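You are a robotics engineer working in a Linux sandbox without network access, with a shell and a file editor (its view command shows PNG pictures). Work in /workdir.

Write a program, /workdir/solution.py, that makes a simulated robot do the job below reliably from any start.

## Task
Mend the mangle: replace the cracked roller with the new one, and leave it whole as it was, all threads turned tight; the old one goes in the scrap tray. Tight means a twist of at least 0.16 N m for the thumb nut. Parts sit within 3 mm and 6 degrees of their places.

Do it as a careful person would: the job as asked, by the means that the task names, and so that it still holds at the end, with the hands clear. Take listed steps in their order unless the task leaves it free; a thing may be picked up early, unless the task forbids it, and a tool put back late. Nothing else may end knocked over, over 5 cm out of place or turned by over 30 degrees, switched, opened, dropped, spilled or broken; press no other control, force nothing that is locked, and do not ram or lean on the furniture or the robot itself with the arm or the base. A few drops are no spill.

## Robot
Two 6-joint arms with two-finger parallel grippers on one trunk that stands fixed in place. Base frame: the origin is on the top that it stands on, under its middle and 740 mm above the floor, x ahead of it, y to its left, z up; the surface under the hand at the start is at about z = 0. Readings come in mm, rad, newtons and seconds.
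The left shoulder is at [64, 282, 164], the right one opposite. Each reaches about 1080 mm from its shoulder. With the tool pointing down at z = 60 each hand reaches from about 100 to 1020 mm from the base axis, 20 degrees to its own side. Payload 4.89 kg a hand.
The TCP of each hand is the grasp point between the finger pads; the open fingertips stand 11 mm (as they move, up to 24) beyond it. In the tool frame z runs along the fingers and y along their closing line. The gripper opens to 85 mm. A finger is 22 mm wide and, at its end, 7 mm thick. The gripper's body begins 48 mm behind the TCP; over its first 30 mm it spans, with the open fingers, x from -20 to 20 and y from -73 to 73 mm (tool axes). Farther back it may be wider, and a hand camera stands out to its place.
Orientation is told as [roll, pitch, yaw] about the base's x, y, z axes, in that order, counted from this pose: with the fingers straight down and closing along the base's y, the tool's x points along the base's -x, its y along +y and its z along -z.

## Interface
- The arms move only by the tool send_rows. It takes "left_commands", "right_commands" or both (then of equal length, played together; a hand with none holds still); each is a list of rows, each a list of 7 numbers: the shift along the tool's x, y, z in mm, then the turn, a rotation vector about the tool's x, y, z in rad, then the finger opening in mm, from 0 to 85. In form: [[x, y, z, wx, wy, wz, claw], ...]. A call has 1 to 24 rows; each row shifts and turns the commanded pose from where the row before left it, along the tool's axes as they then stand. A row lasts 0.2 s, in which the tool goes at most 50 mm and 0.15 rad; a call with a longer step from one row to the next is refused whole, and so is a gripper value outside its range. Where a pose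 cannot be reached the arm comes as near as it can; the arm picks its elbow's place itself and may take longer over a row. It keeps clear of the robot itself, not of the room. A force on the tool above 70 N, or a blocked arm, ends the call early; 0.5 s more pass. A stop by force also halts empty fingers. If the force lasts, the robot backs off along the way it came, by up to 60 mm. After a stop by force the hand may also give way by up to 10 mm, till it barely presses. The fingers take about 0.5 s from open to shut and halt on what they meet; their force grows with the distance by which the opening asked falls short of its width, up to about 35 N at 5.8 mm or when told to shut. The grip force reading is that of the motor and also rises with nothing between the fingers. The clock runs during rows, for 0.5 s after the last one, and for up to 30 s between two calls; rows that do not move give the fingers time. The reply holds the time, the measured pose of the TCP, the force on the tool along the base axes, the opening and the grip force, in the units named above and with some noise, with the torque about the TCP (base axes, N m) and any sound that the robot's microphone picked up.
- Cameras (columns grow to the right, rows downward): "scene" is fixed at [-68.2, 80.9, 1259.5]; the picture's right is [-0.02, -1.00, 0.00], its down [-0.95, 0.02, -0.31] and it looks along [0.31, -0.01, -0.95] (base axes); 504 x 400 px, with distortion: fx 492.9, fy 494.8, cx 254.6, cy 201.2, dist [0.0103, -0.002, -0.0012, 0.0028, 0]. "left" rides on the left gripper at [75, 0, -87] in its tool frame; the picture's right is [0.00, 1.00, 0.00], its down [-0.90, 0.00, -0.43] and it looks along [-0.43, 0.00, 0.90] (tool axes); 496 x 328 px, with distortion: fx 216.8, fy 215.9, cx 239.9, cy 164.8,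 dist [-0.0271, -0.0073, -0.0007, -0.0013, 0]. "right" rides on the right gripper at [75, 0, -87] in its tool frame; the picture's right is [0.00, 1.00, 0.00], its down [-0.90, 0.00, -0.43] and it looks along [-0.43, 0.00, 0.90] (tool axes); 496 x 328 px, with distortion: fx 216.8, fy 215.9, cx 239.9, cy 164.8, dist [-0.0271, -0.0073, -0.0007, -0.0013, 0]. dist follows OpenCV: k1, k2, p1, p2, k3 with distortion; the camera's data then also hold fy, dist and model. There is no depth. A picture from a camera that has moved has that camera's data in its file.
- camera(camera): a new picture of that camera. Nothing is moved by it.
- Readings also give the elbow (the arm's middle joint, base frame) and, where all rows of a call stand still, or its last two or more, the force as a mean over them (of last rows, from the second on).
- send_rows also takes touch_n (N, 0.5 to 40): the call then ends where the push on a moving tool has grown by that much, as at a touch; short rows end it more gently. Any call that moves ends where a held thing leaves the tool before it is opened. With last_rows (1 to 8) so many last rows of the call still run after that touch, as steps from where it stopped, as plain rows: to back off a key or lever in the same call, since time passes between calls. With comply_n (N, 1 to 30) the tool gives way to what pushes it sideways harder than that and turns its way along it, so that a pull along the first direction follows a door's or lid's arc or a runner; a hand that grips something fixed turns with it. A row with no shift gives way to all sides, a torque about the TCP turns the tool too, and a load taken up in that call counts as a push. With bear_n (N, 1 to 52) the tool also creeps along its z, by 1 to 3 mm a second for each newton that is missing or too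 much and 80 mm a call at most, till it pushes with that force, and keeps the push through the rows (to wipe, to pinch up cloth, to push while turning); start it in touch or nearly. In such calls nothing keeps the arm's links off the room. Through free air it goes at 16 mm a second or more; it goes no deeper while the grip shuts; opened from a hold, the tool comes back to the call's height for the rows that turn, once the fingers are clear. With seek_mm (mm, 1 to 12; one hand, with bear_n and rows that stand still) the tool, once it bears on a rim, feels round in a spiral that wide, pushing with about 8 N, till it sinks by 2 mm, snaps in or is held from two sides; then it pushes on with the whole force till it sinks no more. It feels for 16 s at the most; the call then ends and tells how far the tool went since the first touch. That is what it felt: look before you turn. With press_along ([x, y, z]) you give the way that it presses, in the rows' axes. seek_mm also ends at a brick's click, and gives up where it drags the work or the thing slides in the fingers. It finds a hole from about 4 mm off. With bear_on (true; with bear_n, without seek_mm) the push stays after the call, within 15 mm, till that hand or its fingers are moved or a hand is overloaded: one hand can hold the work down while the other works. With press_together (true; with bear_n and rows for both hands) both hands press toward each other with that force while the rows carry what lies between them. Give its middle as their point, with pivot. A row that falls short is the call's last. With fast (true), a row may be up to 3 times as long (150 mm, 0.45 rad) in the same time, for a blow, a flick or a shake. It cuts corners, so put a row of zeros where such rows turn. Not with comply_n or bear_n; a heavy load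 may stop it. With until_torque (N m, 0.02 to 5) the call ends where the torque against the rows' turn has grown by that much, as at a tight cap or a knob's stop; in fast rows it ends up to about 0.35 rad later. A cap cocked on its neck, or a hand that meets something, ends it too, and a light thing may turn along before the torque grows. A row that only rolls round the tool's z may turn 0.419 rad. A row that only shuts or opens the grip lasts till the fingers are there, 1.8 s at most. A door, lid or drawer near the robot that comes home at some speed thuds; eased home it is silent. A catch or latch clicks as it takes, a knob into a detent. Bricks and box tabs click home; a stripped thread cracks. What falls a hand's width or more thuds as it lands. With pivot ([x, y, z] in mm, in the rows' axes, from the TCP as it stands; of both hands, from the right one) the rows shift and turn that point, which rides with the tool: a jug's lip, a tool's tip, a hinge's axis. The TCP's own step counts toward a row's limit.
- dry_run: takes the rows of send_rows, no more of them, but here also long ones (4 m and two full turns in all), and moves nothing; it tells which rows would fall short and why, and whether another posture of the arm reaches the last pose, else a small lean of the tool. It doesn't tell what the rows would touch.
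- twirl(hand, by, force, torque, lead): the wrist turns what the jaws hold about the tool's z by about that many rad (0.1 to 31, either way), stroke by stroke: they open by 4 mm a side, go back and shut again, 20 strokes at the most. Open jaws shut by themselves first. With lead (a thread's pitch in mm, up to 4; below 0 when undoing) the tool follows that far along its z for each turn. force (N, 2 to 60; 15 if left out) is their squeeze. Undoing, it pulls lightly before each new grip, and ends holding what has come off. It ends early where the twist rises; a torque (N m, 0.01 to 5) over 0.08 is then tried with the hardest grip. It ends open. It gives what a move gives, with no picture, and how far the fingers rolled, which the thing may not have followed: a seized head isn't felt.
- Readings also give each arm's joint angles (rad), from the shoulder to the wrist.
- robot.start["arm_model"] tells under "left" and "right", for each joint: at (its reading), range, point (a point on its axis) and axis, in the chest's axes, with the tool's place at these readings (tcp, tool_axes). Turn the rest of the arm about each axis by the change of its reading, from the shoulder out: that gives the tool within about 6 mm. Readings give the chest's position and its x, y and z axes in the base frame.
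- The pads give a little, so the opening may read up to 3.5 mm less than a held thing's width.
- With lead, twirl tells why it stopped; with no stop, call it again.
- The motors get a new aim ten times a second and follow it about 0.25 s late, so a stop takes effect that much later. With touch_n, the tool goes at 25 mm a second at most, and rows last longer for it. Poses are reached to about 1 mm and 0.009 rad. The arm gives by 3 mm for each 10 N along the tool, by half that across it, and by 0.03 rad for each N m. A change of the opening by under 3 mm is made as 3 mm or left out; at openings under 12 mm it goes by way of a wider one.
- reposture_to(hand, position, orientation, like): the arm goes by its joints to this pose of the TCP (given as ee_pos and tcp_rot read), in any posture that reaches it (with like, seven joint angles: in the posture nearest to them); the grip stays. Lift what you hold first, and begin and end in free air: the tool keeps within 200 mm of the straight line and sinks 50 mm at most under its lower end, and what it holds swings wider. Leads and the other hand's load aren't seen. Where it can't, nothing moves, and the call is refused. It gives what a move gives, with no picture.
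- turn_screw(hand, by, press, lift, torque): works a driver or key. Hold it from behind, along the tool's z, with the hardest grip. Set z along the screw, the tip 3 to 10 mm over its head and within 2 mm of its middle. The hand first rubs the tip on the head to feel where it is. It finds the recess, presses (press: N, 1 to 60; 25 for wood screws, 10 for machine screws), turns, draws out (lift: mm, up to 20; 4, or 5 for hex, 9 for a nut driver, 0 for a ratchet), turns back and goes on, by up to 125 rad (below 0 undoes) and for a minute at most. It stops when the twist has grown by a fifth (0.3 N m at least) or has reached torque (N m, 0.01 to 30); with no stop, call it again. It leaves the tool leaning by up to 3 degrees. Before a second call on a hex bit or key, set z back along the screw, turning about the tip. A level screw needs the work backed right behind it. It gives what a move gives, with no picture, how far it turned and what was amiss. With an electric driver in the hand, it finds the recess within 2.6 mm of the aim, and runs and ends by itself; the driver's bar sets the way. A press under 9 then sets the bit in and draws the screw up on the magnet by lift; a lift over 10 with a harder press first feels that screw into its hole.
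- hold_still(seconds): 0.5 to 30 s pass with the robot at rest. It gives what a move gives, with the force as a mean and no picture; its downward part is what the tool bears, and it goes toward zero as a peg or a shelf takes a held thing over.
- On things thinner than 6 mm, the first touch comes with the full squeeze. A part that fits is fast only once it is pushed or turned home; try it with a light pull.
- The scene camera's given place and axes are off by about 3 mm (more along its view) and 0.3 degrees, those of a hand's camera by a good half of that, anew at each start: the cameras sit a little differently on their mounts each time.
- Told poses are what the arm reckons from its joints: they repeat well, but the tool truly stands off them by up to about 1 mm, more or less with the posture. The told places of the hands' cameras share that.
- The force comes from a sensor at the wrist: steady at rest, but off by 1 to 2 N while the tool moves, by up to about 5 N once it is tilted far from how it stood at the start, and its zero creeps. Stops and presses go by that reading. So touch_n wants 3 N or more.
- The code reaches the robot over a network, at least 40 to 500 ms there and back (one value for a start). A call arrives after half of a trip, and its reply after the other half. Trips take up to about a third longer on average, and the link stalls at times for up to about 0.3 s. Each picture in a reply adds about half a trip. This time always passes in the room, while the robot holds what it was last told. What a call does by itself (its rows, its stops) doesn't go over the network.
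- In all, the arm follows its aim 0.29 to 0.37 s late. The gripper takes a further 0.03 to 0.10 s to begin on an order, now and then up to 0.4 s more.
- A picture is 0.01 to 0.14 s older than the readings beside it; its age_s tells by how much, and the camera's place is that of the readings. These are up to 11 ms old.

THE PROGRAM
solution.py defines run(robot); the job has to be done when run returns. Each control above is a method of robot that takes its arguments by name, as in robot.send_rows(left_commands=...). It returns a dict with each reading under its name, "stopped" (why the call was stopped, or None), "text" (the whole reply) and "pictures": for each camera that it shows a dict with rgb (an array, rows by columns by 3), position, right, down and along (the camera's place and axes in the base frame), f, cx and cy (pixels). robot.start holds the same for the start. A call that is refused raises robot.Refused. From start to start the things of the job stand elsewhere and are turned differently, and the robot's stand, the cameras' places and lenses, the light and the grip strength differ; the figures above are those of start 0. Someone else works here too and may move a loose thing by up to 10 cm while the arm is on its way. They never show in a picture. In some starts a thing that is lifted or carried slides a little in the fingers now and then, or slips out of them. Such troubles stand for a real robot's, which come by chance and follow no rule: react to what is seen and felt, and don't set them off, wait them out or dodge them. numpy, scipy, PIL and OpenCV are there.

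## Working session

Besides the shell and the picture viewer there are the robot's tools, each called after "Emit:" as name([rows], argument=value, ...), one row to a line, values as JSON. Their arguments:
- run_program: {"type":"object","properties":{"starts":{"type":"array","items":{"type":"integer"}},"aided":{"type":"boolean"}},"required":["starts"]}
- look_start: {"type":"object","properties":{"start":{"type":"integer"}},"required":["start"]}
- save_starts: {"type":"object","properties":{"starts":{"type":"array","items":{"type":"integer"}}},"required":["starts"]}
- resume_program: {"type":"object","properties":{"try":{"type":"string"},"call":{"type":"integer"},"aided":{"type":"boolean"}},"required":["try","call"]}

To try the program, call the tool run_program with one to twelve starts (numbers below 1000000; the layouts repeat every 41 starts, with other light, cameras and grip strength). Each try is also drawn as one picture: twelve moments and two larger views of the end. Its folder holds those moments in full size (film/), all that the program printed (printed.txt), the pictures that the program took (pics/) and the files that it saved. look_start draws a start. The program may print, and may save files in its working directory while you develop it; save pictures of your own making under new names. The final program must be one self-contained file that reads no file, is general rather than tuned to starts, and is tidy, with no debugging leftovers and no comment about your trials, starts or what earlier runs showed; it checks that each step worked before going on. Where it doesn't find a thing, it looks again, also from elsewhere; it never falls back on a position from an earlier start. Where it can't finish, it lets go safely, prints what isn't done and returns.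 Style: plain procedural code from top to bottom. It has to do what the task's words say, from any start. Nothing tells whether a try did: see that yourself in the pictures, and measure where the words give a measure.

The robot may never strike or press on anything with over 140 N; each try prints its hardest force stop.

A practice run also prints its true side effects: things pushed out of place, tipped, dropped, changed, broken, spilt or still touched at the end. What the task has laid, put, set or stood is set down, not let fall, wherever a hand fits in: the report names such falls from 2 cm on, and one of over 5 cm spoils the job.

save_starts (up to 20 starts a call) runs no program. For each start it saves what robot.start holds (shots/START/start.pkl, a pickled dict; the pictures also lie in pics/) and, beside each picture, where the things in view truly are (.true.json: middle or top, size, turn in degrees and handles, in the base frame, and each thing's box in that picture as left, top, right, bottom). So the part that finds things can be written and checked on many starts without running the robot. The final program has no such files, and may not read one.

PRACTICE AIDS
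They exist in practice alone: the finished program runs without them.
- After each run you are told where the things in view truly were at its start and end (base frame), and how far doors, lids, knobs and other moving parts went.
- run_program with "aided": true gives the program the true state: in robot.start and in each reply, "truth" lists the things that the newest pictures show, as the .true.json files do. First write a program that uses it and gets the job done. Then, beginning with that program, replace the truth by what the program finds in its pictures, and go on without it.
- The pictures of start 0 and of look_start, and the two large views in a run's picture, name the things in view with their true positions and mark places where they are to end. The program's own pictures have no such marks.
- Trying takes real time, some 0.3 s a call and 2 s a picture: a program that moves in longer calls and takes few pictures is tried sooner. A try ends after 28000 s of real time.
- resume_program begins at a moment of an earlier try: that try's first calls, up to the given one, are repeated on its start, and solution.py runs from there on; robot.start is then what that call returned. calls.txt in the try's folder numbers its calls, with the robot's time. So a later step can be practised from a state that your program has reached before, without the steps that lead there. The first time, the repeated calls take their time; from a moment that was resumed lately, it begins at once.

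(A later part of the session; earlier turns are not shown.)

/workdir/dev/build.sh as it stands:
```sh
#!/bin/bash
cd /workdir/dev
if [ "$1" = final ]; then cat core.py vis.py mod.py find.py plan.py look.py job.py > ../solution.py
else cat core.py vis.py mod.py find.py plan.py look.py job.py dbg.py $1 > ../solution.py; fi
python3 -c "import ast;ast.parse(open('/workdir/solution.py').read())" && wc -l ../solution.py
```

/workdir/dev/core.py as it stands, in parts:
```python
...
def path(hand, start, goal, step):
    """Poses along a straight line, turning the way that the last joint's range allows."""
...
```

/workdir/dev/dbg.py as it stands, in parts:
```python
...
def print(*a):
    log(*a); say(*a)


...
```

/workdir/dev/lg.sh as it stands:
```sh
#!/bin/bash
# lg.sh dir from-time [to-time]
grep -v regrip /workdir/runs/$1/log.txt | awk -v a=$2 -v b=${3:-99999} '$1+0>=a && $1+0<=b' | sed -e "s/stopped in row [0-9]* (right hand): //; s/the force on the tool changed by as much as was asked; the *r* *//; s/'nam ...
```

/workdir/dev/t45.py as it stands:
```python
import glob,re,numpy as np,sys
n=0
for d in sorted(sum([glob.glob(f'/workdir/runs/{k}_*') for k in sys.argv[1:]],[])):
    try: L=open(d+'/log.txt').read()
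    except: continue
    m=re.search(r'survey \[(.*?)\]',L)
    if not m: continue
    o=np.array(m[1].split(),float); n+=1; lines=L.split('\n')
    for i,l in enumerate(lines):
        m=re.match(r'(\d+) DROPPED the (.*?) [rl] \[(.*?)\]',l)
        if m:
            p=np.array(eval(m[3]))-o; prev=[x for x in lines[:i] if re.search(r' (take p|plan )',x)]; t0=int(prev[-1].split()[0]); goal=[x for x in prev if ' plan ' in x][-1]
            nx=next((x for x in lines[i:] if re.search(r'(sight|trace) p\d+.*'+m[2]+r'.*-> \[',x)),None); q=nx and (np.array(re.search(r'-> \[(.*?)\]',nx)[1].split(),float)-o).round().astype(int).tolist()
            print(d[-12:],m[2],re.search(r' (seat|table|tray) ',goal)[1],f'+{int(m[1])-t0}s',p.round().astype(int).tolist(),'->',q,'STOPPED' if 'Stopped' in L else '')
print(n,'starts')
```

```bash
cd /workdir/dev && ./build.sh final && cmp ../solution.py old/v23/final.py && cmp ../solution.py ../runs/026_start500000/solution.py && echo restored; cd ../runs; for d in 026_*; do echo $d $(grep hold_still $d/calls.txt | awk '{printf "%s@%ds ", $1, $2}'); done; ls 026_start500003/pics | head -8
```

```text
1584 ../solution.py
restored
026_start500000 143@297s
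026_start500001 303@585s
026_start500002 139@315s 251@550s
026_start500003 143@296s 202@406s 442@813s 540@993s 564@1026s
026_start500004
026_start500005 138@326s
026_start500006
026_start500007
026_start500008
026_start500009 156@328s
026_start500010 139@311s 219@469s 293@615s 427@853s
026_start500011 184@400s 328@657s
000_left.json
000_left.png
000_right.json
000_right.png
000_scene.json
000_scene.png
011_left.json
011_left.png
```

```bash
cd /workdir/runs && python3 - <<'E'
from PIL import Image, ImageDraw
import glob
ds=sorted(glob.glob('026_*'))
W,H=420,333
im=Image.new('RGB',(4*W,3*H))
for i,d in enumerate(ds):
    f=Image.open(d+'/film.png').convert('RGB').crop((68,600,572,1000)).resize((W,H))
    ImageDraw.Draw(f).text((4,4),d[-6:],fill=(255,255,0))
    im.paste(f,((i%4)*W,(i//4)*H))
im.save('/workdir/dev/v.png')
E
```

```text
(no output)
```

View /workdir/dev/v.png

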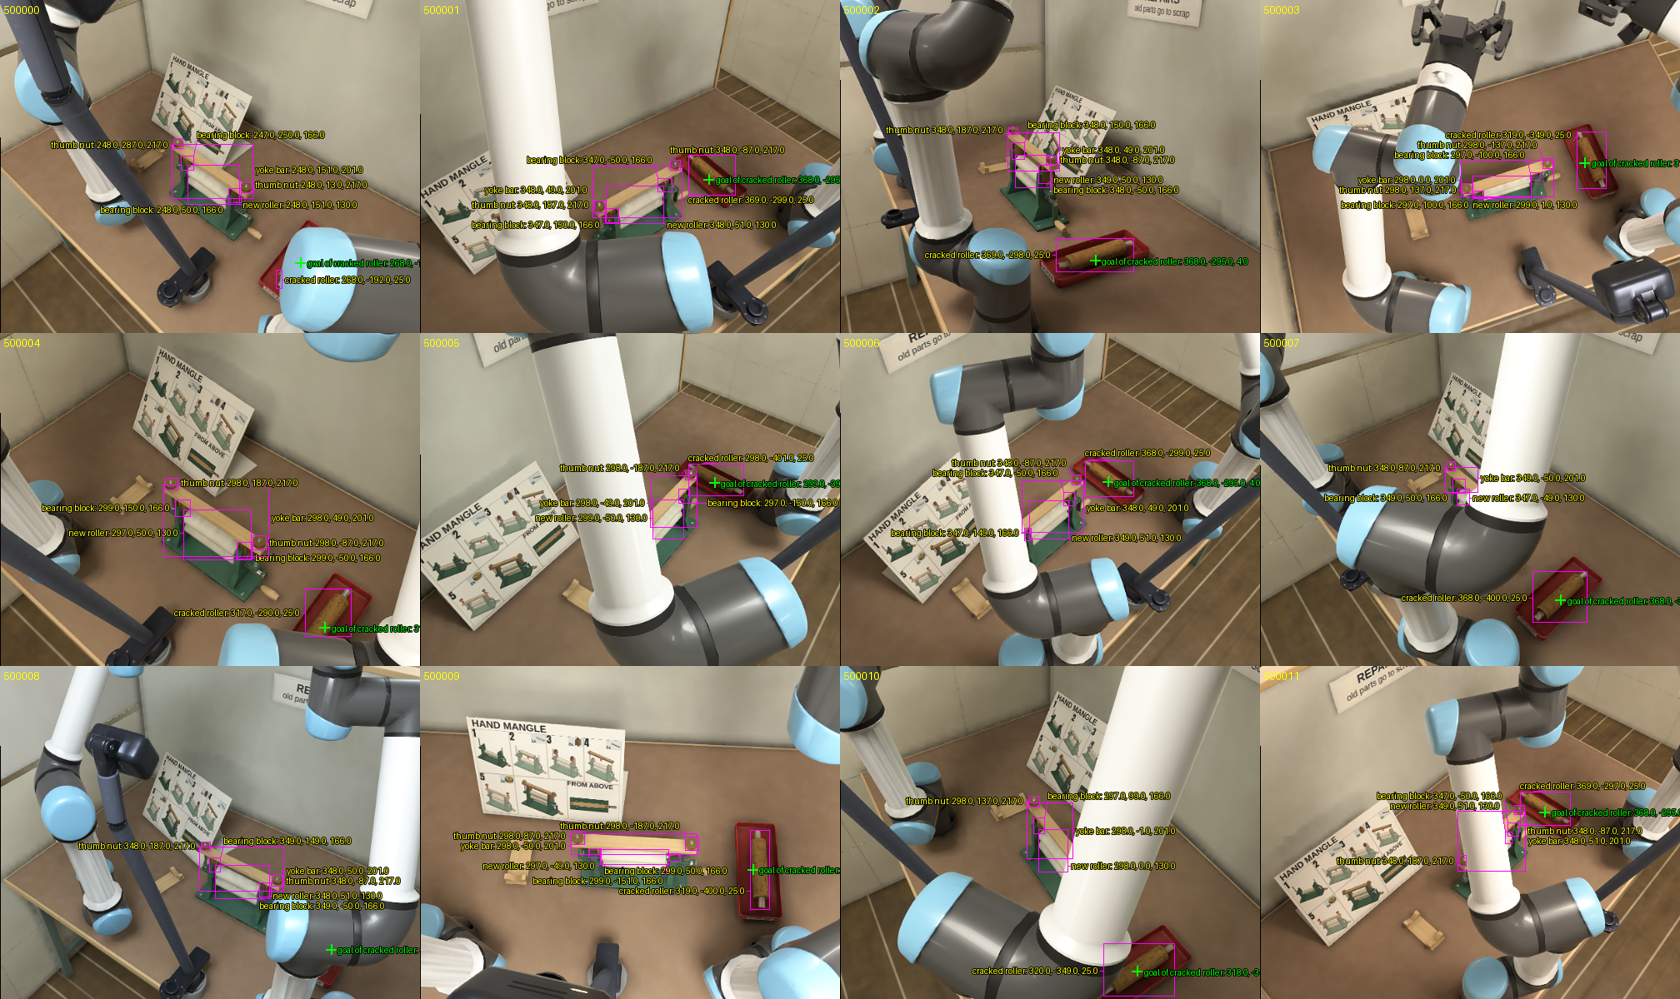

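```bash
cd /workdir/dev && python3 t45.py 024 025 2>&1 | cut -c1-170 | head -30; cd ../runs; python3 - <<'E'
from PIL import Image, ImageDraw
import glob,re,os
items=[]
for d in sorted(glob.glob('026_*')):
    calls=[l.split() for l in open(d+'/calls.txt')]
    pics=sorted((int(os.path.basename(f)[:3]),f) for f in glob.glob(d+'/pics/*.png') if 'scene' not in f)
    for c in calls:
        if 'hold_still' in c:
            n=int(c[0]); nx=[p for p in pics if p[0]>n][0]
            items.append((d[-6:],n,c[1],nx))
W,H=330,218
im=Image.new('RGB',(5*W,4*H))
for i,(d,n,t,(k,f)) in enumerate(items):
    p=Image.open(f).convert('RGB').resize((W,H)); ImageDraw.Draw(p).text((4,4),f'{d} drop call {n} t{t} pic {k}',fill=(255,255,0))
    im.paste(p,((i%5)*W,(i//5)*H))
im.save('/workdir/dev/v.png'); print(len(items))
E
```

```text
024_start200 left block table +5s [134, 12, 265] -> [115, 26, 27] 
024_start206 yoke table +3s [170, -95, 292] -> [129, -71, 8] STOPPED
024_start207 left block table +7s [121, -201, 93] -> [79, -201, 12] 
024_start207 new roller seat +2s [93, 189, 290] -> [82, 196, 21] 
024_start209 yoke table +6s [313, -81, 81] -> [321, -79, 8] 
025_start206 left nut seat +16s [-118, 169, 68] -> [-131, 183, 14] 
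025_start206 left nut table +10s [-119, 214, 65] -> [-119, 197, 8] 
025_start220 left nut table +5s [95, 94, 291] -> [169, -204, 14] 
025_start220 left nut table +14s [110, -119, 70] -> [134, -91, 8] 
23 starts
17
```

View /workdir/dev/v.png

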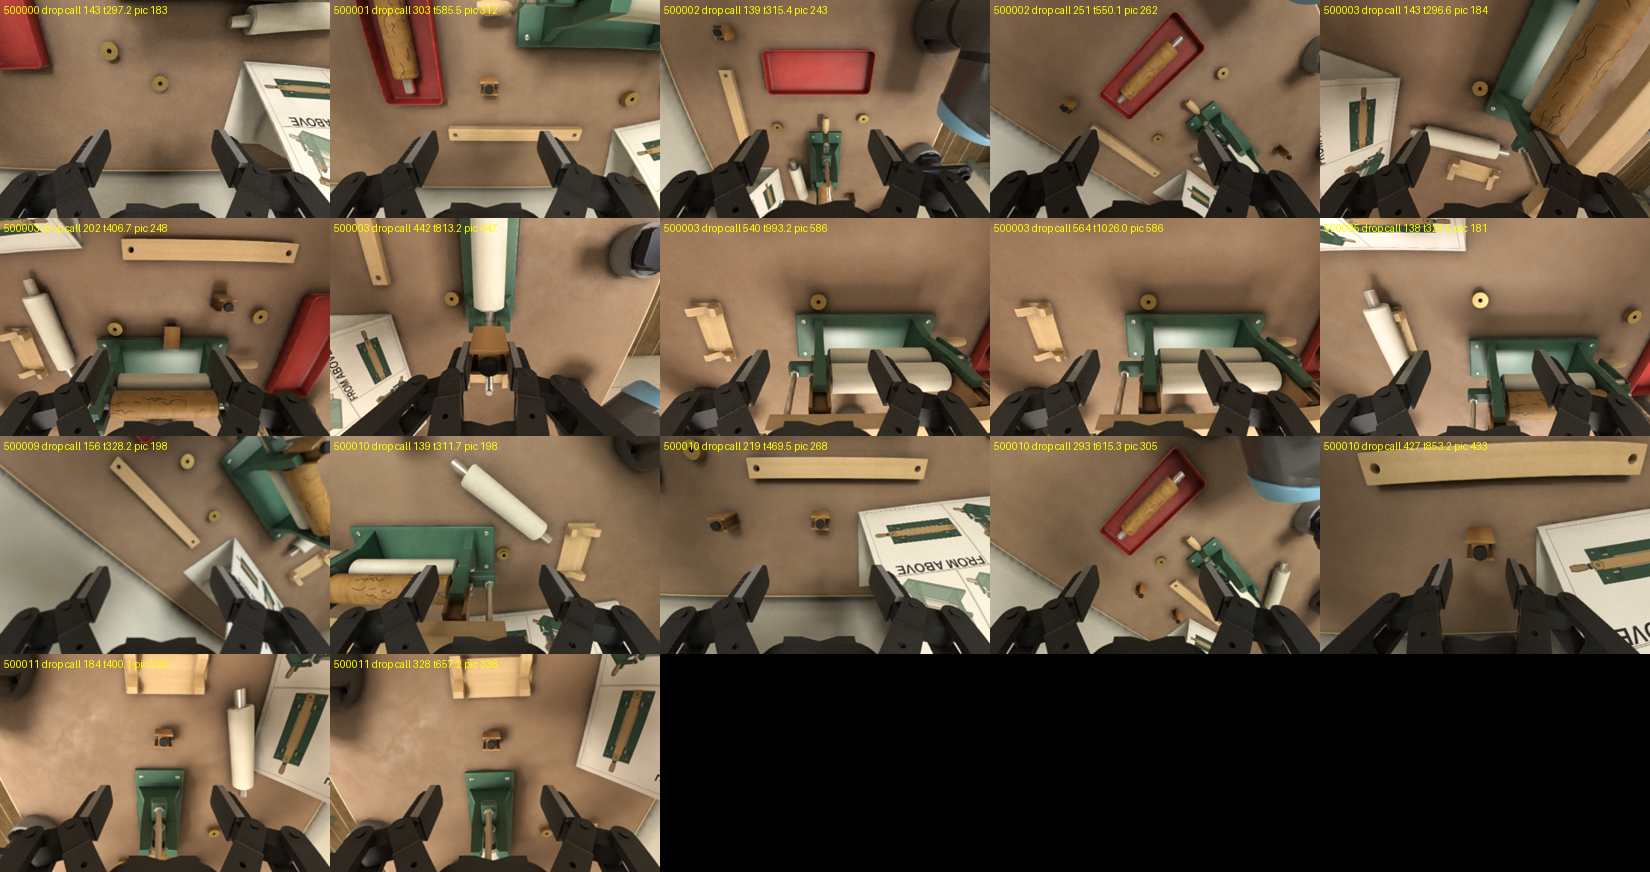

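```bash
cd /workdir/runs; sed -n '130,190p' 026_start500000/calls.txt | awk '{printf "%s:%s:%s  ", $1,$2,substr($4,1,4)}'; echo; echo; grep camera 026_start500000/calls.txt | awk '{printf "%s ", $1}'; echo; ls 026_start500000/pics | grep png | tr '\n' ' '; echo; echo;  sed -n '125,250p' 026_start500002/calls.txt | awk '{printf "%s:%s:%s  ", $1,$2,substr($4,1,4)}'; echo; echo; sed -n '530,590p' 026_start500003/calls.txt | awk '{printf "%s:%s:%s  ", $1,$2,substr($4,1,4)}'
```

```text
130:270.5:send  131:271.6:send  132:272.7:send  133:278.2:send  134:279.1:send  135:280.4:send  136:281.7:send  137:284.4:send  138:286.3:send  139:288.0:send  140:289.3:send  141:291.4:send  142:292.6:send  143:297.2:hold  144:298.7:send  145:299.8:send  146:300.7:send  147:302.3:send  148:303.6:send  149:303.6:came  150:304.9:send  151:307.8:send  152:309.3:send  153:309.3:came  154:310.9:send  155:316.4:send  156:318.7:send  157:320.2:send  158:320.2:came  159:322.7:send  160:325.6:send  161:326.9:send  162:328.2:send  163:330.9:send  164:332.2:send  165:334.9:send  166:336.3:send  167:338.4:send  168:341.3:send  169:342.6:send  170:345.8:send  171:347.1:send  172:348.6:send  173:350.7:send  174:355.8:send  175:357.5:send  176:358.8:send  177:360.1:send  178:362.7:send  179:364.0:send  180:366.3:send  181:367.9:send  182:370.8:send  183:373.7:send  184:375.0:send  185:378.0:send  186:379.3:send  187:380.8:send  188:381.9:send  189:385.3:send  190:386.6:send  

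9 18 22 26 30 34 149 153 158 208 226 230 235 239 243 248 254 262 273 278 286 295 300 309 319 324 333 338 345 350 359 416 421 430 
000_left.png 000_right.png 000_scene.png 011_left.png 022_right.png 027_right.png 032_right.png 036_right.png 041_right.png 183_right.png 187_right.png 193_right.png 248_right.png 267_right.png 272_right.png 277_right.png 281_right.png 286_right.png 291_right.png 297_right.png 306_right.png 318_right.png 323_right.png 331_right.png 341_right.png 346_right.png 356_right.png 366_right.png 371_right.png 381_right.png 386_right.png 393_right.png 399_right.png 408_right.png 468_right.png 473_right.png 482_right.png 

125:282.3:send  126:283.8:send  127:288.3:send  128:289.4:send  129:291.1:send  130:292.4:send  131:293.8:send  132:299.5:send  133:301.0:send  134:302.5:send  135:305.4:send  136:306.9:send  137:308.8:send  138:310.6:send  139:315.4:hold  140:317.1:send  141:318.4:send  142:319.7:send  143:320.7:send  144:322.3:send  145:323.8:send  146:325.3:send  147:326.9:send  148:330.0:send  149:331.5:send  150:333.4:send  151:335.0:send  152:337.6:send  153:340.6:send  154:344.0:send  155:345.5:send  156:347.2:send  157:349.2:send  158:352.4:send  159:353.9:send  160:355.4:send  161:358.1:send  162:359.6:send  163:362.6:send  164:364.2:send  165:366.7:send  166:369.8:send  167:373.3:send  168:374.8:send  169:376.5:send  170:378.8:send  171:384.1:send  172:386.0:send  173:387.5:send  174:390.2:send  175:392.3:send  176:394.8:send  177:396.3:send  178:399.4:send  179:402.1:send  180:403.6:send  181:406.8:send  182:408.3:send  183:410.0:send  184:412.3:send  185:415.5:send  186:417.3:send  187:418.8:send  188:420.3:send  189:423.2:send  190:425.4:send  191:427.9:send  192:429.7:send  193:433.4:send  194:436.1:send  195:437.6:send  196:441.1:send  197:442.6:send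  198:444.3:send  199:445.6:send  200:448.7:send  201:450.2:send  202:450.5:came  203:452.1:send  204:454.9:send  205:456.8:send  206:458.3:send  207:461.0:send  208:463.1:send  209:466.4:send  210:468.4:send  211:471.6:send  212:474.7:send  213:477.9:send  214:479.4:send  215:480.9:send  216:482.3:send  217:484.4:send  218:485.9:send  219:486.2:came  220:487.6:send  221:490.7:send  222:492.2:send  223:492.4:came  224:493.8:send  225:499.5:send  226:502.0:send  227:503.6:send  228:503.8:came  229:505.1:send  230:508.3:send  231:509.8:send  232:510.1:came  233:516.6:send  234:518.7:send  235:520.2:send  236:520.5:came  237:522.1:send  238:525.2:send  239:526.9:send  240:527.2:came  241:529.0:send  242:530.5:send  243:532.0:send  244:534.0:send  245:534.2:came  246:535.8:send  247:538.5:send  248:540.1:send  249:543.0:send  250:545.3:send  

530:975.9:came  531:977.5:send  532:978.5:send  533:980.2:send  534:981.5:send  535:981.5:came  536:982.9:send  537:985.5:send  538:986.8:send  539:988.7:send  540:993.2:hold  541:994.7:send  542:995.8:send  543:996.9:send  544:998.0:send  545:999.3:send  546:999.3:came  547:1000.9:send  548:1001.9:send  549:1003.4:send  550:1003.5:came  551:1005.4:send  552:1006.2:send  553:1007.7:send  554:1007.8:came  555:1010.5:send  556:1011.4:send  557:1013.1:send  558:1014.4:send  559:1014.4:came  560:1015.8:send  561:1018.2:send  562:1019.5:send  563:1021.4:send  564:1026.0:hold  565:1027.5:send  566:1028.5:send  567:1029.7:send  568:1030.8:send  569:1032.0:send  570:1032.1:came  571:1033.6:send  572:1034.7:send  573:1036.2:send  574:1036.2:came  575:1038.2:send  576:1039.0:send  577:1040.5:send  578:1040.6:came  579:1043.2:send  580:1044.8:send  581:1046.4:send  582:1047.7:send  583:1047.7:came  584:1049.1:send  585:1051.5:send  586:1053.0:send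  587:1055.7:send  588:1057.8:send  589:1062.9:send  590:1064.2:send  
```

```bash
cd /workdir/dev; cat t45.py; grep -c DROPPED ../runs/02[45]*/log.txt | tr '\n' ' ' | sed 's,../runs/,,g; s,/log.txt,,g'; echo; grep -h DROPPED ../runs/02[45]*/log.txt | cut -c1-110
```

```text
import glob,re,numpy as np,sys
n=0
for d in sorted(sum([glob.glob(f'/workdir/runs/{k}_*') for k in sys.argv[1:]],[])):
    try: L=open(d+'/log.txt').read()
    except: continue
    m=re.search(r'survey \[(.*?)\]',L)
    if not m: continue
    o=np.array(m[1].split(),float); n+=1; lines=L.split('\n')
    for i,l in enumerate(lines):
        m=re.match(r'(\d+) DROPPED the (.*?) [rl] \[(.*?)\]',l)
        if m:
            p=np.array(eval(m[3]))-o; prev=[x for x in lines[:i] if re.search(r' (take p|plan )',x)]; t0=int(prev[-1].split()[0]); goal=[x for x in prev if ' plan ' in x][-1]
            nx=next((x for x in lines[i:] if re.search(r'(sight|trace) p\d+.*'+m[2]+r'.*-> \[',x)),None); q=nx and (np.array(re.search(r'-> \[(.*?)\]',nx)[1].split(),float)-o).round().astype(int).tolist()
            print(d[-12:],m[2],re.search(r' (seat|table|tray) ',goal)[1],f'+{int(m[1])-t0}s',p.round().astype(int).tolist(),'->',q,'STOPPED' if 'Stopped' in L else '')
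print(n,'starts')
024_start200:1 024_start201:0 024_start202:0 024_start203:0 024_start204:0 024_start205:0 024_start206:1 024_start207:2 024_start208:0 024_start209:1 024_start210:0 024_start211:0 025_start205:0 025_start206:2 025_start212:0 025_start213:0 025_start214:0 025_start215:0 025_start216:0 025_start217:0 025_start218:0 025_start219:0 025_start220:2 025_start221:0 
456 DROPPED the left block r [432.5, 12.5, 264.6] [-0.003, -0.007, 3.054] F[-0.7, 0.0, 0.3] T[0.0, -0.11, -0.0
340 DROPPED the yoke r [519.1, -344.9, 291.7] [0.0, 0.0, 1.567] F[1.2, 0.0, -0.5] T[-0.01, 0.13, 0.01] op 0.0 
397 DROPPED the left block r [469.7, -200.8, 92.7] [-0.002, 0.0, 0.002] F[-0.1, -0.0, -0.8] T[0.04, -0.04, 0.0
548 DROPPED the new roller l [441.4, 189.5, 289.6] [0.002, 0.004, -0.113] F[-0.2, -0.3, -1.0] T[0.04, -0.01, 0
328 DROPPED the yoke r [560.6, 69.1, 81.2] [0.002, -0.002, 1.576] F[0.1, 0.1, 0.8] T[-0.02, -0.01, 0.0] op 0.0
918 DROPPED the left nut r [230.4, -81.2, 67.5] [0.002, -0.005, -0.003] F[0.3, -0.2, -0.1] T[0.04, 0.04, -0.03
975 DROPPED the left nut r [230.1, -36.2, 65.4] [0.0, 0.787, 1.571] F[1.1, -0.4, 0.5] T[0.05, 0.08, -0.11] op 
299 DROPPED the left nut r [392.9, 93.8, 290.8] [-0.003, 0.0, 2.1] F[0.2, 0.1, -0.4] T[-0.03, 0.04, -0.01] op 
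894 DROPPED the left nut r [408.1, -118.8, 69.8] [0.005, -0.346, 3.14] F[0.8, 0.2, -0.9] T[-0.05, 0.17, -0.04]
```

```bash
cd /workdir/dev && ./build.sh
```

```text
1679 ../solution.py
```

Emit:
run_program(starts=[500000,500002,500003,500005,500010,500011], aided=true)

```text
start 500000: the program ran to its end; ended at 961 s after 522 calls; force stops 0; side effects: none; picture: runs/029_start500000/film.png
truly, at the start (base frame, mm): new roller middle [326.0, 296.0, 21.0], turned 96.0 degrees; bearing block middle [248.0, 250.0, 166.0], turned -90.0 degrees; bearing block middle [248.0, 50.0, 166.0], turned -90.0 degrees; yoke bar middle [247.0, 150.0, 201.0], turned -90.0 degrees; thumb nut middle [248.0, 287.0, 217.0], turned -90.0 degrees; thumb nut middle [248.0, 13.0, 217.0], turned -90.0 degrees; cracked roller middle [249.0, 150.0, 130.0], turned -90.0 degrees; scrap top [268.0, -195.0, 4.0], turned -90.0 degrees; mangle leaflet middle [508.0, 432.0, 133.0], turned -93.0 degrees; cranked lower roller middle [248.0, 131.0, 84.0], turned to 0.0 degrees (shut 0.0, open 360.0)
truly, at the end (base frame, mm): new roller middle [248.0, 150.0, 130.0], turned 90.0 degrees; bearing block middle [242.0, 204.0, 28.0], turned -96.0 degrees; bearing block middle [249.0, 51.0, 166.0], turned -90.0 degrees; yoke bar middle [500.0, -19.0, 8.0], turned -90.0 degrees; thumb nut middle [388.0, 80.0, 8.0], turned 103.0 degrees; thumb nut middle [380.0, -20.0, 8.0], turned -112.0 degrees; cracked roller middle [269.0, -191.0, 25.0], turned -180.0 degrees; scrap top [268.0, -195.0, 4.0], turned -90.0 degrees; cranked lower roller middle [248.0, 131.0, 84.0], turned to -0.4 degrees (shut 0.0, open 360.0)
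truly, parts that move: cranked lower roller turns from 0 (shut) to 360 (open) degrees: 0 at the start, -0.4 to 0 on the way, -0.4 at the end
DROPPED the left nut
DROPPED the left block
Stopped: the left block lies where it cannot be taken. Not done: the left block (seat), the yoke (seat), the right nut (seat), the right nut (tightened), the left nut (seat), the left nut (tightened)

start 500002: the program ran to its end; ended at 799 s after 412 calls; force stops 0; side effects: none; picture: runs/029_start500002/film.png
truly, at the start (base frame, mm): new roller middle [447.0, 131.0, 21.0], turned 98.0 degrees; bearing block middle [348.0, 150.0, 166.0], turned -90.0 degrees; bearing block middle [348.0, -50.0, 166.0], turned -90.0 degrees; yoke bar middle [347.0, 50.0, 201.0], turned -90.0 degrees; thumb nut middle [348.0, 187.0, 217.0], turned -90.0 degrees; thumb nut middle [348.0, -87.0, 217.0], turned -90.0 degrees; cracked roller middle [349.0, 50.0, 130.0], turned -90.0 degrees; scrap top [368.0, -295.0, 4.0], turned -90.0 degrees; cranked lower roller middle [348.0, 31.0, 84.0], turned to 0.0 degrees (shut 0.0, open 360.0); mangle leaflet middle [619.0, 281.0, 133.0], turned -89.0 degrees
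truly, at the end (base frame, mm): new roller middle [447.0, 131.0, 21.0], turned 98.0 degrees; bearing block middle [348.0, 150.0, 166.0], turned -90.0 degrees; bearing block middle [348.0, -50.0, 166.0], turned -90.0 degrees; yoke bar middle [347.0, 50.0, 201.0], turned -90.0 degrees; thumb nut middle [348.0, 187.0, 217.0], turned -90.0 degrees; thumb nut middle [155.0, -367.0, 8.0], turned -66.0 degrees; cracked roller middle [349.0, 50.0, 130.0], turned -90.0 degrees; scrap top [368.0, -295.0, 4.0], turned -90.0 degrees
truly, parts that move: cranked lower roller turns from 0 (shut) to 360 (open) degrees: 0 at the start, 0 to 0 on the way, 0 at the end
DROPPED the right nut
Stopped: the right nut is not to be found. Not done: the right nut (table), the left nut (unscrewed), the left nut (table), the yoke (table), the right block (table), the left block (table), the cracked roller (tray), the new roller (seat), the right block (seat), the left block (seat), the yoke (seat), the right nut (seat), the right nut (tightened), the left nut (seat), the left nut (tightened)

start 500003: the program ran to its end; ended at 999 s after 542 calls; force stops 0; side effects: none; picture: runs/029_start500003/film.png
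truly, at the start (base frame, mm): new roller middle [371.0, 235.0, 21.0], turned -174.0 degrees; bearing block middle [298.0, 100.0, 166.0], turned -90.0 degrees; bearing block middle [298.0, -100.0, 166.0], turned -90.0 degrees; yoke bar middle [297.0, 0.0, 201.0], turned -90.0 degrees; thumb nut middle [298.0, 137.0, 217.0], turned -90.0 degrees; thumb nut middle [298.0, -137.0, 217.0], turned -90.0 degrees; cracked roller middle [299.0, 0.0, 130.0], turned -90.0 degrees; scrap top [318.0, -345.0, 4.0], turned -90.0 degrees; cranked lower roller middle [298.0, -19.0, 84.0], turned to 0.0 degrees (shut 0.0, open 360.0); mangle leaflet middle [626.0, 353.0, 133.0], turned -89.0 degrees
truly, at the end (base frame, mm): new roller middle [299.0, 1.0, 130.0], turned -90.0 degrees; bearing block middle [298.0, 99.0, 166.0], turned -90.0 degrees; bearing block middle [297.0, -100.0, 166.0], turned -90.0 degrees; yoke bar middle [298.0, 0.0, 201.0], turned -90.0 degrees; thumb nut middle [298.0, 137.0, 217.0], turned -144.0 degrees; thumb nut middle [298.0, -137.0, 217.0], turned 66.0 degrees; cracked roller middle [319.0, -349.0, 25.0], turned 180.0 degrees; scrap top [318.0, -345.0, 4.0], turned -90.0 degrees
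truly, parts that move: cranked lower roller turns from 0 (shut) to 360 (open) degrees: 0 at the start, 0 to 0.3 on the way, 0.3 at the end
DROPPED the right block
the right nut is tight at 0.48 N m
the left nut is tight at 0.50 N m
The mangle is mended.

start 500005: the program ran to its end; ended at 1020 s after 470 calls; force stops 0; side effects: none; picture: runs/029_start500005/film.png
truly, at the start (base frame, mm): new roller middle [355.0, 255.0, 36.0], turned 6.0 degrees; bearing block middle [298.0, 50.0, 166.0], turned -90.0 degrees; bearing block middle [298.0, -150.0, 166.0], turned -90.0 degrees; yoke bar middle [298.0, -50.0, 201.0], turned -90.0 degrees; thumb nut middle [298.0, 87.0, 217.0], turned -90.0 degrees; thumb nut middle [298.0, -187.0, 217.0], turned -90.0 degrees; cracked roller middle [298.0, -50.0, 130.0], turned -90.0 degrees; scrap top [318.0, -395.0, 4.0], turned -90.0 degrees; cranked lower roller middle [298.0, -69.0, 84.0], turned to 0.0 degrees (shut 0.0, open 360.0)
truly, at the end (base frame, mm): new roller middle [299.0, -50.0, 130.0], turned -90.0 degrees; bearing block middle [297.0, 49.0, 166.0], turned -90.0 degrees; bearing block middle [297.0, -150.0, 166.0], turned -90.0 degrees; yoke bar middle [298.0, -50.0, 201.0], turned -90.0 degrees; thumb nut middle [298.0, 87.0, 217.0], turned -90.0 degrees; thumb nut middle [298.0, -187.0, 217.0], turned 66.0 degrees; cracked roller middle [320.0, -391.0, 25.0], turned 0.0 degrees; scrap top [318.0, -395.0, 4.0], turned -90.0 degrees
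truly, parts that move: cranked lower roller turns from 0 (shut) to 360 (open) degrees: 0 at the start, 0 to 0.3 on the way, 0.3 at the end
the right nut is tight at 0.46 N m
the left nut is tight at 0.60 N m
The mangle is mended.

start 500010: the program ran to its end; ended at 1105 s after 532 calls; force stops 0; side effects: none; picture: runs/029_start500010/film.png
truly, at the start (base frame, mm): new roller middle [204.0, 167.0, 21.0], turned -127.0 degrees; bearing block middle [298.0, 100.0, 166.0], turned -90.0 degrees; bearing block middle [298.0, -100.0, 166.0], turned -90.0 degrees; yoke bar middle [297.0, 0.0, 201.0], turned -90.0 degrees; thumb nut middle [298.0, 137.0, 217.0], turned -90.0 degrees; thumb nut middle [298.0, -137.0, 217.0], turned -90.0 degrees; cracked roller middle [299.0, 0.0, 130.0], turned -90.0 degrees; scrap top [318.0, -345.0, 4.0], turned -90.0 degrees; cranked lower roller middle [298.0, -19.0, 84.0], turned to 0.0 degrees (shut 0.0, open 360.0)
truly, at the end (base frame, mm): new roller middle [299.0, 0.0, 130.0], turned 90.0 degrees; bearing block middle [297.0, 99.0, 166.0], turned -90.0 degrees; bearing block middle [297.0, -99.0, 166.0], turned -90.0 degrees; yoke bar middle [298.0, 0.0, 201.0], turned -90.0 degrees; thumb nut middle [298.0, 137.0, 217.0], turned 67.0 degrees; cracked roller middle [316.0, -351.0, 25.0], turned -180.0 degrees; scrap top [318.0, -345.0, 4.0], turned -90.0 degrees
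truly, parts that move: cranked lower roller turns from 0 (shut) to 360 (open) degrees: 0 at the start, 0 to 0.8 on the way, 0.8 at the end
DROPPED the new roller
the right nut is tight at 0.53 N m
the left nut is tight at 0.47 N m
The mangle is mended.

start 500011: the program ran to its end; ended at 350 s after 178 calls; force stops 0; side effects: none; picture: runs/029_start500011/film.png
truly, at the start (base frame, mm): new roller middle [512.0, 250.0, 21.0], turned 106.0 degrees; bearing block middle [348.0, 150.0, 166.0], turned -90.0 degrees; bearing block middle [348.0, -50.0, 166.0], turned -90.0 degrees; yoke bar middle [348.0, 50.0, 201.0], turned -90.0 degrees; thumb nut middle [348.0, 187.0, 217.0], turned -90.0 degrees; thumb nut middle [348.0, -87.0, 217.0], turned -90.0 degrees; cracked roller middle [348.0, 50.0, 130.0], turned -90.0 degrees; scrap top [368.0, -295.0, 4.0], turned -90.0 degrees; cranked lower roller middle [348.0, 31.0, 84.0], turned to 0.0 degrees (shut 0.0, open 360.0)
truly, at the end (base frame, mm): new roller middle [512.0, 250.0, 21.0], turned 106.0 degrees; bearing block middle [348.0, 150.0, 166.0], turned -90.0 degrees; bearing block middle [348.0, -50.0, 166.0], turned -90.0 degrees; yoke bar middle [348.0, 50.0, 201.0], turned -90.0 degrees; thumb nut middle [335.0, -3.0, 20.0], turned 69.0 degrees; thumb nut middle [230.0, -149.0, 8.0], turned 38.0 degrees; cracked roller middle [348.0, 50.0, 130.0], turned -90.0 degrees; scrap top [368.0, -295.0, 4.0], turned -90.0 degrees; cranked lower roller middle [348.0, 31.0, 84.0], turned to 0.0 degrees (shut 0.0, open 360.0)
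truly, parts that move: cranked lower roller turns from 0 (shut) to 360 (open) degrees: 0 at the start, 0 to 0 on the way, 0 at the end
DROPPED the left nut
Stopped: the left nut lies where it cannot be taken. Not done: the left nut (table), the yoke (table), the right block (table), the left block (table), the cracked roller (tray), the new roller (seat), the right block (seat), the left block (seat), the yoke (seat), the right nut (seat), the right nut (tightened), the left nut (seat), the left nut (tightened)
```

```bash
cd /workdir/dev && ./build.sh final && python3 t45.py 029 | cut -c1-170; grep -h -B3 DROPPED ../runs/029*/log.txt | grep -v regrip | cut -c1-200 | head -70
```

```text
1584 ../solution.py
_start500000 left nut table +3s [192, -81, 291] -> [140, -69, 8] STOPPED
_start500000 left block seat +4s [103, 19, 264] -> [15, 63, 24] STOPPED
_start500002 right nut table +3s [-118, -202, 290] -> None STOPPED
_start500003 right block seat +5s [101, -110, 316] -> [107, -110, 27] 
_start500010 new roller seat +6s [-48, 81, 290] -> [-259, 139, 21] 
_start500011 left nut table +5s [152, -50, 211] -> [-13, -53, 20] STOPPED
6 starts
276 == bring the left nut table
276 plan the left nut table right [248.4 287.  243.5] [ 0.   0.  -0.1] jaw 45 off [ 0.   0.  18.5] way [[0.0, 0.0, 24.0]] 0.0s
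291   take p6 True  r [248.6, 287.1, 267.7] [-0.002, 0.002, 0.0] F[-0.7, -1.0, -0.6] T[0.16, -0.1, 0.02] op 27.5 
294 DROPPED the left nut r [439.8, 69.4, 291.4] [0.004, 0.005, 0.0] F[-0.7, -1.5, -0.4] T[0.21, -0.11, 0.02] op 0.0 heard: thud
--
573   sight p23 x1 the left block [589.7 -20.7  10. ] -> [589.9 -20.2  27. ] yaw 0.1 z [0. 0. 1.] | err [-0.1  0.8  0. ] tyaw 180.0 tilt 0 0.4s
573 plan the left block seat right [589.9 -20.2  51.5] [0.  0.  0.1] jaw 48 off [ 0.   0.  24.5] way [[0.0, 0.0, 45.0]] 0.0s
587   take p24 True [589.3 -20.4  27. ] yaw 0.2 z [0. 0. 1.] | err [-0.7  0.6  0. ] tyaw 180.0 tilt 0 r [589.0, -20.4, 96.2] [0.0, 0.0, 0.011] F[-0.5, -1.3, -1.0] T[0.18, -0.07, 0.0] op 32.1 
591 DROPPED the left block r [350.9, 169.3, 264.5] [0.002, 0.002, 1.098] F[-0.3, -0.5, 0.4] T[0.06, -0.07, 0.02] op 0.0 heard: thud
--
159 == bring the right nut table
159 plan the right nut table right [348.  -87.5 243.5] [0. 0. 0.] jaw 45 off [ 0.   0.  18.5] way [[0.0, 0.0, 24.0]] 0.0s
176   take p6 True  r [348.2, -87.6, 267.2] [-0.002, 0.0, 0.002] F[-0.4, -0.5, -1.0] T[0.06, -0.05, 0.0] op 29.6 
179 DROPPED the right nut r [230.1, -152.1, 289.7] [0.0, -0.004, 0.002] F[-0.1, 0.0, 0.0] T[-0.04, 0.0, 0.01] op 0.0 heard: thud
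--
532   sight p16 x1 the right block [ 440.5 -112.5   10. ] -> [ 440.1 -112.9   27. ] yaw -0.2 z [0. 0. 1.] | err [ 1.1 -0.9  0. ] tyaw 180.0 tilt 0 0.5s
532 plan the right block seat right [ 440.1 -112.9   51.5] [  0.    0.  179.8] jaw 48 off [ 0.   0.  24.5] way [[0.0, 0.0, 45.0]] 0.0s
553   take p17 True [ 440.7 -112.7   27. ] yaw 179.5 z [0. 0. 1.] | err [ 1.7 -0.7  0. ] tyaw 180.0 tilt 0 r [440.5, -112.8, 96.3] [0.0, 0.0, 3.138] F[-0.1, 0.7, -1.0] T[-0.11, 0.0, -0.02] op 32.1 
558 DROPPED the right block r [400.0, -110.1, 315.6] [0.004, -0.003, 1.746] F[0.5, 0.1, -0.7] T[-0.04, 0.08, 0.01] op 0.0 heard: thud
--
516   sight p12 x1 the new roller [204.9 168.9  10. ] -> [202.8 166.7  21. ] yaw 52.9 z [0. 0. 1.] | err [-1.2 -0.3  0. ] tyaw -127.0 tilt 0 0.4s
516 plan the new roller seat right [193.8 154.7  29. ] [   0.     0.  -127.1] jaw 58 off [15.  0.  8.] way [[0.0, 0.0, 45.0]] 0.1s
534   take p13 True [203.7 167.   21. ] yaw 52.9 z [0. 0. 1.] | err [-0.3 -0.   0. ] tyaw -127.0 tilt 0 r [194.9, 154.5, 74.3] [0.0, -0.005, -2.217] F[0.2, 0.9, -4.0] T[-0.16, 0.05, -0.02] op 41.6 
540 DROPPED the new roller r [249.6, 80.7, 289.8] [-0.002, -0.003, 2.745] F[-0.1, 0.3, -0.2] T[-0.04, -0.03, -0.01] op 0.0 heard: thud, thud
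--
283 == bring the left nut table
283 plan the left nut table right [347.2 187.  243.5] [0. 0. 0.] jaw 45 off [ 0.   0.  18.5] way [[0.0, 0.0, 24.0]] 0.1s
299   take p6 True  r [346.9, 186.8, 267.9] [0.002, -0.003, -0.003] F[0.3, 0.0, -1.6] T[0.01, 0.05, -0.01] op 28.1 
304 DROPPED the left nut r [499.3, -0.6, 211.1] [-0.003, 0.003, -0.004] F[0.3, -0.3, -0.5] T[0.03, 0.05, 0.01] op 0.0 heard: thud
```

```bash
cd /workdir/dev && grep -h survey ../runs/029_start5000{00,02,11}/log.txt | cut -c1-700; W=220 ./lg.sh 029_start500000 588; echo; W=220 ./lg.sh 029_start500011 298; echo; W=200 ./lg.sh 029_start500002 176 | head -40; ls t*.py mock.py | tr '\n' ' '
```

```text
51 survey [248.3 150.1   0. ] -0.0011 right table [[129.66847230468596, -639.8419879364535], [701.7139799211387, 949.1465344164102]] crank [248.1 -44.9  48. ] room [array([ 0.,  0., 40.]), array([-28.,   0.,  92.]), array([-108.,    0.,  560.]), array([751.7,   0. , 500. ]), array([  0. , 999.1, 500. ]), array([483.1, 439.5, 131. ]), array([574.9, 433.6, 133. ]), array([528. , 436.6,  40. ])] {'the scrap tray': array([ 268.3, -195.5,   15. ]), 'the new roller': array([325.9, 297.1,  21. ]), 'the cradle': array([258., 479.,  13.])}
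56 survey [348.   49.5   0. ] 0.0002 right table [[131.539972455825, -742.0837108481066], [795.8589511122999, 846.3490686222876]] crank [ 348.  -145.5   48. ] room [array([ 0.,  0., 40.]), array([-28.,   0.,  92.]), array([-108.,    0.,  560.]), array([845.9,   0. , 500. ]), array([  0. , 896.3, 500. ]), array([595.8, 282.4, 131. ]), array([687.8, 283.1, 133. ]), array([640.8, 282.8,  40. ])] {'the scrap tray': array([ 368., -299.,   15.]), 'the new roller': array([446.7, 129.6,  21. ]), 'the cradle': array([355., 378.,  13.])}
56 survey [347.2  49.9   0. ] 0.0004 right table [[127.20672710464586, -739.4089574997114], [797.3609229925453, 850.2803125143125]] crank [ 347.3 -145.1   48. ] room [array([ 0.,  0., 40.]), array([-28.,   0.,  92.]), array([-108.,    0.,  560.]), array([847.4,   0. , 500. ]), array([  0. , 900.3, 500. ]), array([615.5, 384.6, 131. ]), array([707.5, 384.2, 133. ]), array([660.5, 384.4,  40. ])] {'the scrap tray': array([ 368. , -295.2,   15. ]), 'the new roller': array([511.6, 251.9,  21. ]), 'the cradle': array([358., 379.,  13.])}
591 DROPPED left block r [350.9, 169.3, 264.5] [0.002, 0.002, 1.098] F[-0.3, -0.5, 0.4] op 0.0 heard: thud
602 sight p25 x1 left block [350.8 169.3 10. ] -> None {'bearing block', 'centre': [242, 204, 28], 'yaw': -96, 'tilt': 90, 'foot_top_z': [12, 44]} 0.3s
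715 route left [320. 260. 480.] [230. 640. 400.] None 0.6s
715 route left [320. 260. 480.] [230. 640. 400.] None 0.6s
769 sight p37 x1 left block [ 156. -375.2 10. ] -> None {'bearing block', 'centre': [249, 51, 166], 'yaw': -90, 'tilt': 2, 'foot_top_z': [138, 193]} 0.1s
773 sight p38 x1 left block [ 146. -380.2 10. ] -> None {'bearing block', 'centre': [249, 51, 166], 'yaw': -90, 'tilt': 2, 'foot_top_z': [138, 193]} 0.1s
813 route left [429.5 320.5 399.6] [-35.1 239.7 200. ] [array([429.5, 320.5, 399.6]), array([447.9, 278.5, 321.8]), array([-35.1, 239.7, 250. ])] 0.6s
824 sight p41 x1 left block [ -3.2 302. 10. ] -> None {'bearing block', 'centre': [242, 204, 28], 'yaw': -96, 'tilt': 90, 'foot_top_z': [12, 44]} 0.1s
845 sight p42 x1 left block [ -8.3 301.3 10. ] -> None {'bearing block', 'centre': [242, 204, 28], 'yaw': -96, 'tilt': 90, 'foot_top_z': [12, 44]} 0.1s
932 sight p47 x1 left block [258.7 200.3 10. ] -> None {'bearing block', 'centre': [242, 204, 28], 'yaw': -96, 'tilt': 90, 'foot_top_z': [12, 44]} 0.4s
936 sight p48 x1 left block [258.7 200.3 10. ] -> [263. 213. 24.] yaw -84.2 z [ 0.1 -1. 0. ] | err [21. 9. -4.] tyaw -96.0 tilt 90 0.3s
940 sight p49 x2 left block [263. 213. 24.] -> [247.3 204. 28. ] yaw -92.8 z [-1. 0. 0.] | err [5.3 0. 0. ] tyaw -96.0 tilt 90 0.7s
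948 sight p50 x1 left block [247.3 204. 28. ] -> [245.9 207.1 24. ] yaw 176.7 z [-1. 0.1 0. ] | err [ 3.9 3.1 -4. ] tyaw -96.0 tilt 90 0.4s
951 sight p51 x2 left block [245.9 207.1 24. ] -> [243.5 204.3 28. ] yaw -95.9 z [-1. 0.1 0. ] | err [1.5 0.3 0. ] tyaw -96.0 tilt 90 0.9s
956 sight p52 x3 left block [243.5 204.3 28. ] -> [243.7 204.2 28. ] yaw -95.9 z [-1. 0.1 0. ] | err [ 1.7 0.2 -0. ] tyaw -96.0 tilt 90 1.8s
956 plan left block seat NONE 0.0s
956 plan left block table NONE 0.2s
956 Stopped: left block lies where it cannot be taken. Not done: left block (seat), yoke (seat), right nut (seat), right nut (tightened), left nut (seat), left nut (tightened)

299 take p6 True r [346.9, 186.8, 267.9] [0.002, -0.003, -0.003] F[0.3, 0, -1.6] op 28.1 
304 DROPPED left nut r [499.3, -0.6, 211.1] [-0.003, 0.003, -0.004] F[0.3, -0.3, -0.5] op 0.0 heard: thud
316 sight p7 x1 left nut [499.2 -0.7 10. ] -> None {'thumb nut', 'centre': [335, -3, 20], 'yaw': 69, 'tilt': 0, 'foot_top_z': [12, 28]} 0.2s
335 sight p11 x1 left nut [340.3 -2.7 10. ] -> [334.4 -3. 20. ] yaw 0.0 z [0. 0. 1.] | err [-0.6 0. 0. ] tyaw 69.0 tilt 0 0.4s
339 sight p12 x2 left nut [334.4 -3. 20. ] -> [334.3 -3. 20. ] yaw 0.0 z [0. 0. 1.] | err [-0.7 0. 0. ] tyaw 69.0 tilt 0 0.7s
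343 sight p13 x3 left nut [334.3 -3. 20. ] -> [334.5 -3.1 20. ] yaw 0.0 z [0. 0. 1.] | err [-0.5 -0.1 0. ] tyaw 69.0 tilt 0 1.2s
343 plan left nut table NONE 0.6s
343 plan left nut table NONE 0.6s
343 Stopped: left nut lies where it cannot be taken. Not done: left nut (table), yoke (table), right block (table), left block (table), cracked roller (tray), new roller (seat), right block (seat), left block (seat), yok

176 take p6 True r [348.2, -87.6, 267.2] [-0.002, 0, 0.002] F[-0.4, -0.5, -1] op 29.6 
179 DROPPED right nut r [230.1, -152.1, 289.7] [0, -0.004, 0.002] F[-0.1, 0, 0] op 0.0 heard: thud
191 sight p7 x1 right nut [ 230.2 -152.1 10. ] -> None {'thumb nut', 'centre': [155, -367, 8], 'yaw': -66, 'tilt': 0, 'foot_top_z': [0, 16]} 0.2s
210 route left [320. 260. 480.] [ 152.9 -367.3 270. ] [array([320., 260., 480.]), array([364.1, -62.6, 372. ]), array([ 152.9, -367.3, 270. ])] 0.4s
218 sight p9 x1 right nut [ 152.9 -367.3 10. ] -> None {'thumb nut', 'centre': [155, -367, 8], 'yaw': -66, 'tilt': 0, 'foot_top_z': [0, 16]} 0.2s
222 sight p10 x1 right nut [ 154.2 -365.3 10. ] -> None {'thumb nut', 'centre': [155, -367, 8], 'yaw': -66, 'tilt': 0, 'foot_top_z': [0, 16]} 0.2s
222 route left [ 154.7 -365.6 269.9] [320. 260. 480.] [array([ 154.7, -365.6, 269.9]), array([369.7, -43.9, 378. ]), array([320., 260., 480.])] 0.4s
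307 route right [ 230.4 -640. 399. ] [ 164.7 -146.3 200. ] [array([ 230.4, -640. , 399. ]), array([ 326.3, -384. , 295.8]), array([ 164.7, -146.3, 200. ])] 0.3s
316 sight p18 x1 right nut [ 164.7 -146.3 10. ] -> None {'thumb nut', 'centre': [155, -367, 8], 'yaw': -66, 'tilt': 0, 'foot_top_z': [0, 16]} 0.1s
320 sight p19 x1 right nut [ 176. -145. 10.] -> None {'thumb nut', 'centre': [155, -367, 8], 'yaw': -66, 'tilt': 0, 'foot_top_z': [0, 16]} 0.1s
324 sight p20 x1 right nut [ 148. -149.1 10. ] -> None {'thumb nut', 'centre': [155, -367, 8], 'yaw': -66, 'tilt': 0, 'foot_top_z': [0, 16]} 0.1s
405 sight p25 x1 right nut [ 517.9 -280.7 10. ] -> None {'thumb nut', 'centre': [155, -367, 8], 'yaw': -66, 'tilt': 0, 'foot_top_z': [0, 16]} 0.2s
447 sight p27 x1 right nut [119.2 235.1 10. ] -> None {'thumb nut', 'centre': [348, 187, 217], 'yaw': -90, 'tilt': 0, 'foot_top_z': [209, 225]} 0.1s
451 sight p28 x1 right nut [123.6 230.9 10. ] -> None {'thumb nut', 'centre': [348, 187, 217], 'yaw': -90, 'tilt': 0, 'foot_top_z': [209, 225]} 0.1s
499 sight p30 x1 right nut [415.8 177.4 10. ] -> None {'thumb nut', 'centre': [348, 187, 217], 'yaw': -90, 'tilt': 0, 'foot_top_z': [209, 225]} 0.5s
504 sight p31 x1 right nut [416.6 186.7 10. ] -> None {'thumb nut', 'centre': [348, 187, 217], 'yaw': -90, 'tilt': 0, 'foot_top_z': [209, 225]} 0.5s
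582 sight p36 x1 right nut [414.1 146.7 10. ] -> None {'thumb nut', 'centre': [348, 187, 217], 'yaw': -90, 'tilt': 0, 'foot_top_z': [209, 225]} 0.4s
587 sight p37 x1 right nut [416.6 147.9 10. ] -> None {'thumb nut', 'centre': [348, 187, 217], 'yaw': -90, 'tilt': 0, 'foot_top_z': [209, 225]} 0.5s
615 sight p40 x1 right nut [357.9 36.9 10. ] -> None {'thumb nut', 'centre': [348, 187, 217], 'yaw': -90, 'tilt': 0, 'foot_top_z': [209, 225]} 0.4s
620 sight p41 x1 right nut [357.2 -18.2 10. ] -> None {'thumb nut', 'centre': [348, 187, 217], 'yaw': -90, 'tilt': 0, 'foot_top_z': [209, 225]} 0.4s
625 sight p42 x1 right nut [358.2 29.2 10. ] -> None {'thumb nut', 'centre': [348, 187, 217], 'yaw': -90, 'tilt': 0, 'foot_top_z': [209, 225]} 0.4s
629 sight p43 x1 right nut [358.6 1.3 10. ] -> None {'thumb nut', 'centre': [348, 187, 217], 'yaw': -90, 'tilt': 0, 'foot_top_z': [209, 225]} 0.4s
656 route left [229.7 320.2 400. ] [-30.4 221.3 200. ] [array([229.7, 320.2, 400. ]), array([229.6, 270.8, 312.5]), array([-30.4, 221.3, 225. ])] 0.3s
666 sight p46 x1 right nut [-30.6 291.3 10. ] -> None {'thumb nut', 'centre': [348, 187, 217], 'yaw': -90, 'tilt': 0, 'foot_top_z': [209, 225]} 0.1s
670 sight p47 x1 right nut [-30.7 286.5 10. ] -> None {'thumb nut', 'centre': [348, 187, 217], 'yaw': -90, 'tilt': 0, 'foot_top_z': [209, 225]} 0.1s
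702 sight p49 x1 right nut [415.2 117.2 10. ] -> None {'thumb nut', 'centre': [348, 187, 217], 'yaw': -90, 'tilt': 0, 'foot_top_z': [209, 225]} 0.5s
707 sight p50 x1 right nut [416.7 111.2 10. ] -> None {'thumb nut', 'centre': [348, 187, 217], 'yaw': -90, 'tilt': 0, 'foot_top_z': [209, 225]} 0.5s
759 sight p53 x1 right nut [320.3 184.4 10. ] -> None {'thumb nut', 'centre': [348, 187, 217], 'yaw': -90, 'tilt': 0, 'foot_top_z': [209, 225]} 0.2s
764 sight p54 x1 right nut [316.1 181.4 10. ] -> None {'thumb nut', 'centre': [348, 187, 217], 'yaw': -90, 'tilt': 0, 'foot_top_z': [209, 225]} 0.2s
799 Stopped: right nut is not to be found. Not done: right nut (table), left nut (unscrewed), left nut (table), yoke (table), right block (table), left block (table), cracked roller (tray), new roller
mock.py t1.py t10.py t11.py t12.py t13.py t14.py t15.py t16.py t17.py t18.py t19.py t2.py t20.py t21.py t22.py t23.py t24.py t25.py t26.py t27.py t28.py t29.py t3.py t30.py t31.py t32.py t33.py t34.py t35.py t36.py t37.py t38.py t39.py t4.py t40.py t41.py t42.py t43.py t44.py t45.py t46.py t47.py t48.py t5.py t6.py t7.py t8.py t9.py t_arm.py t_fing.py tl.py 
```

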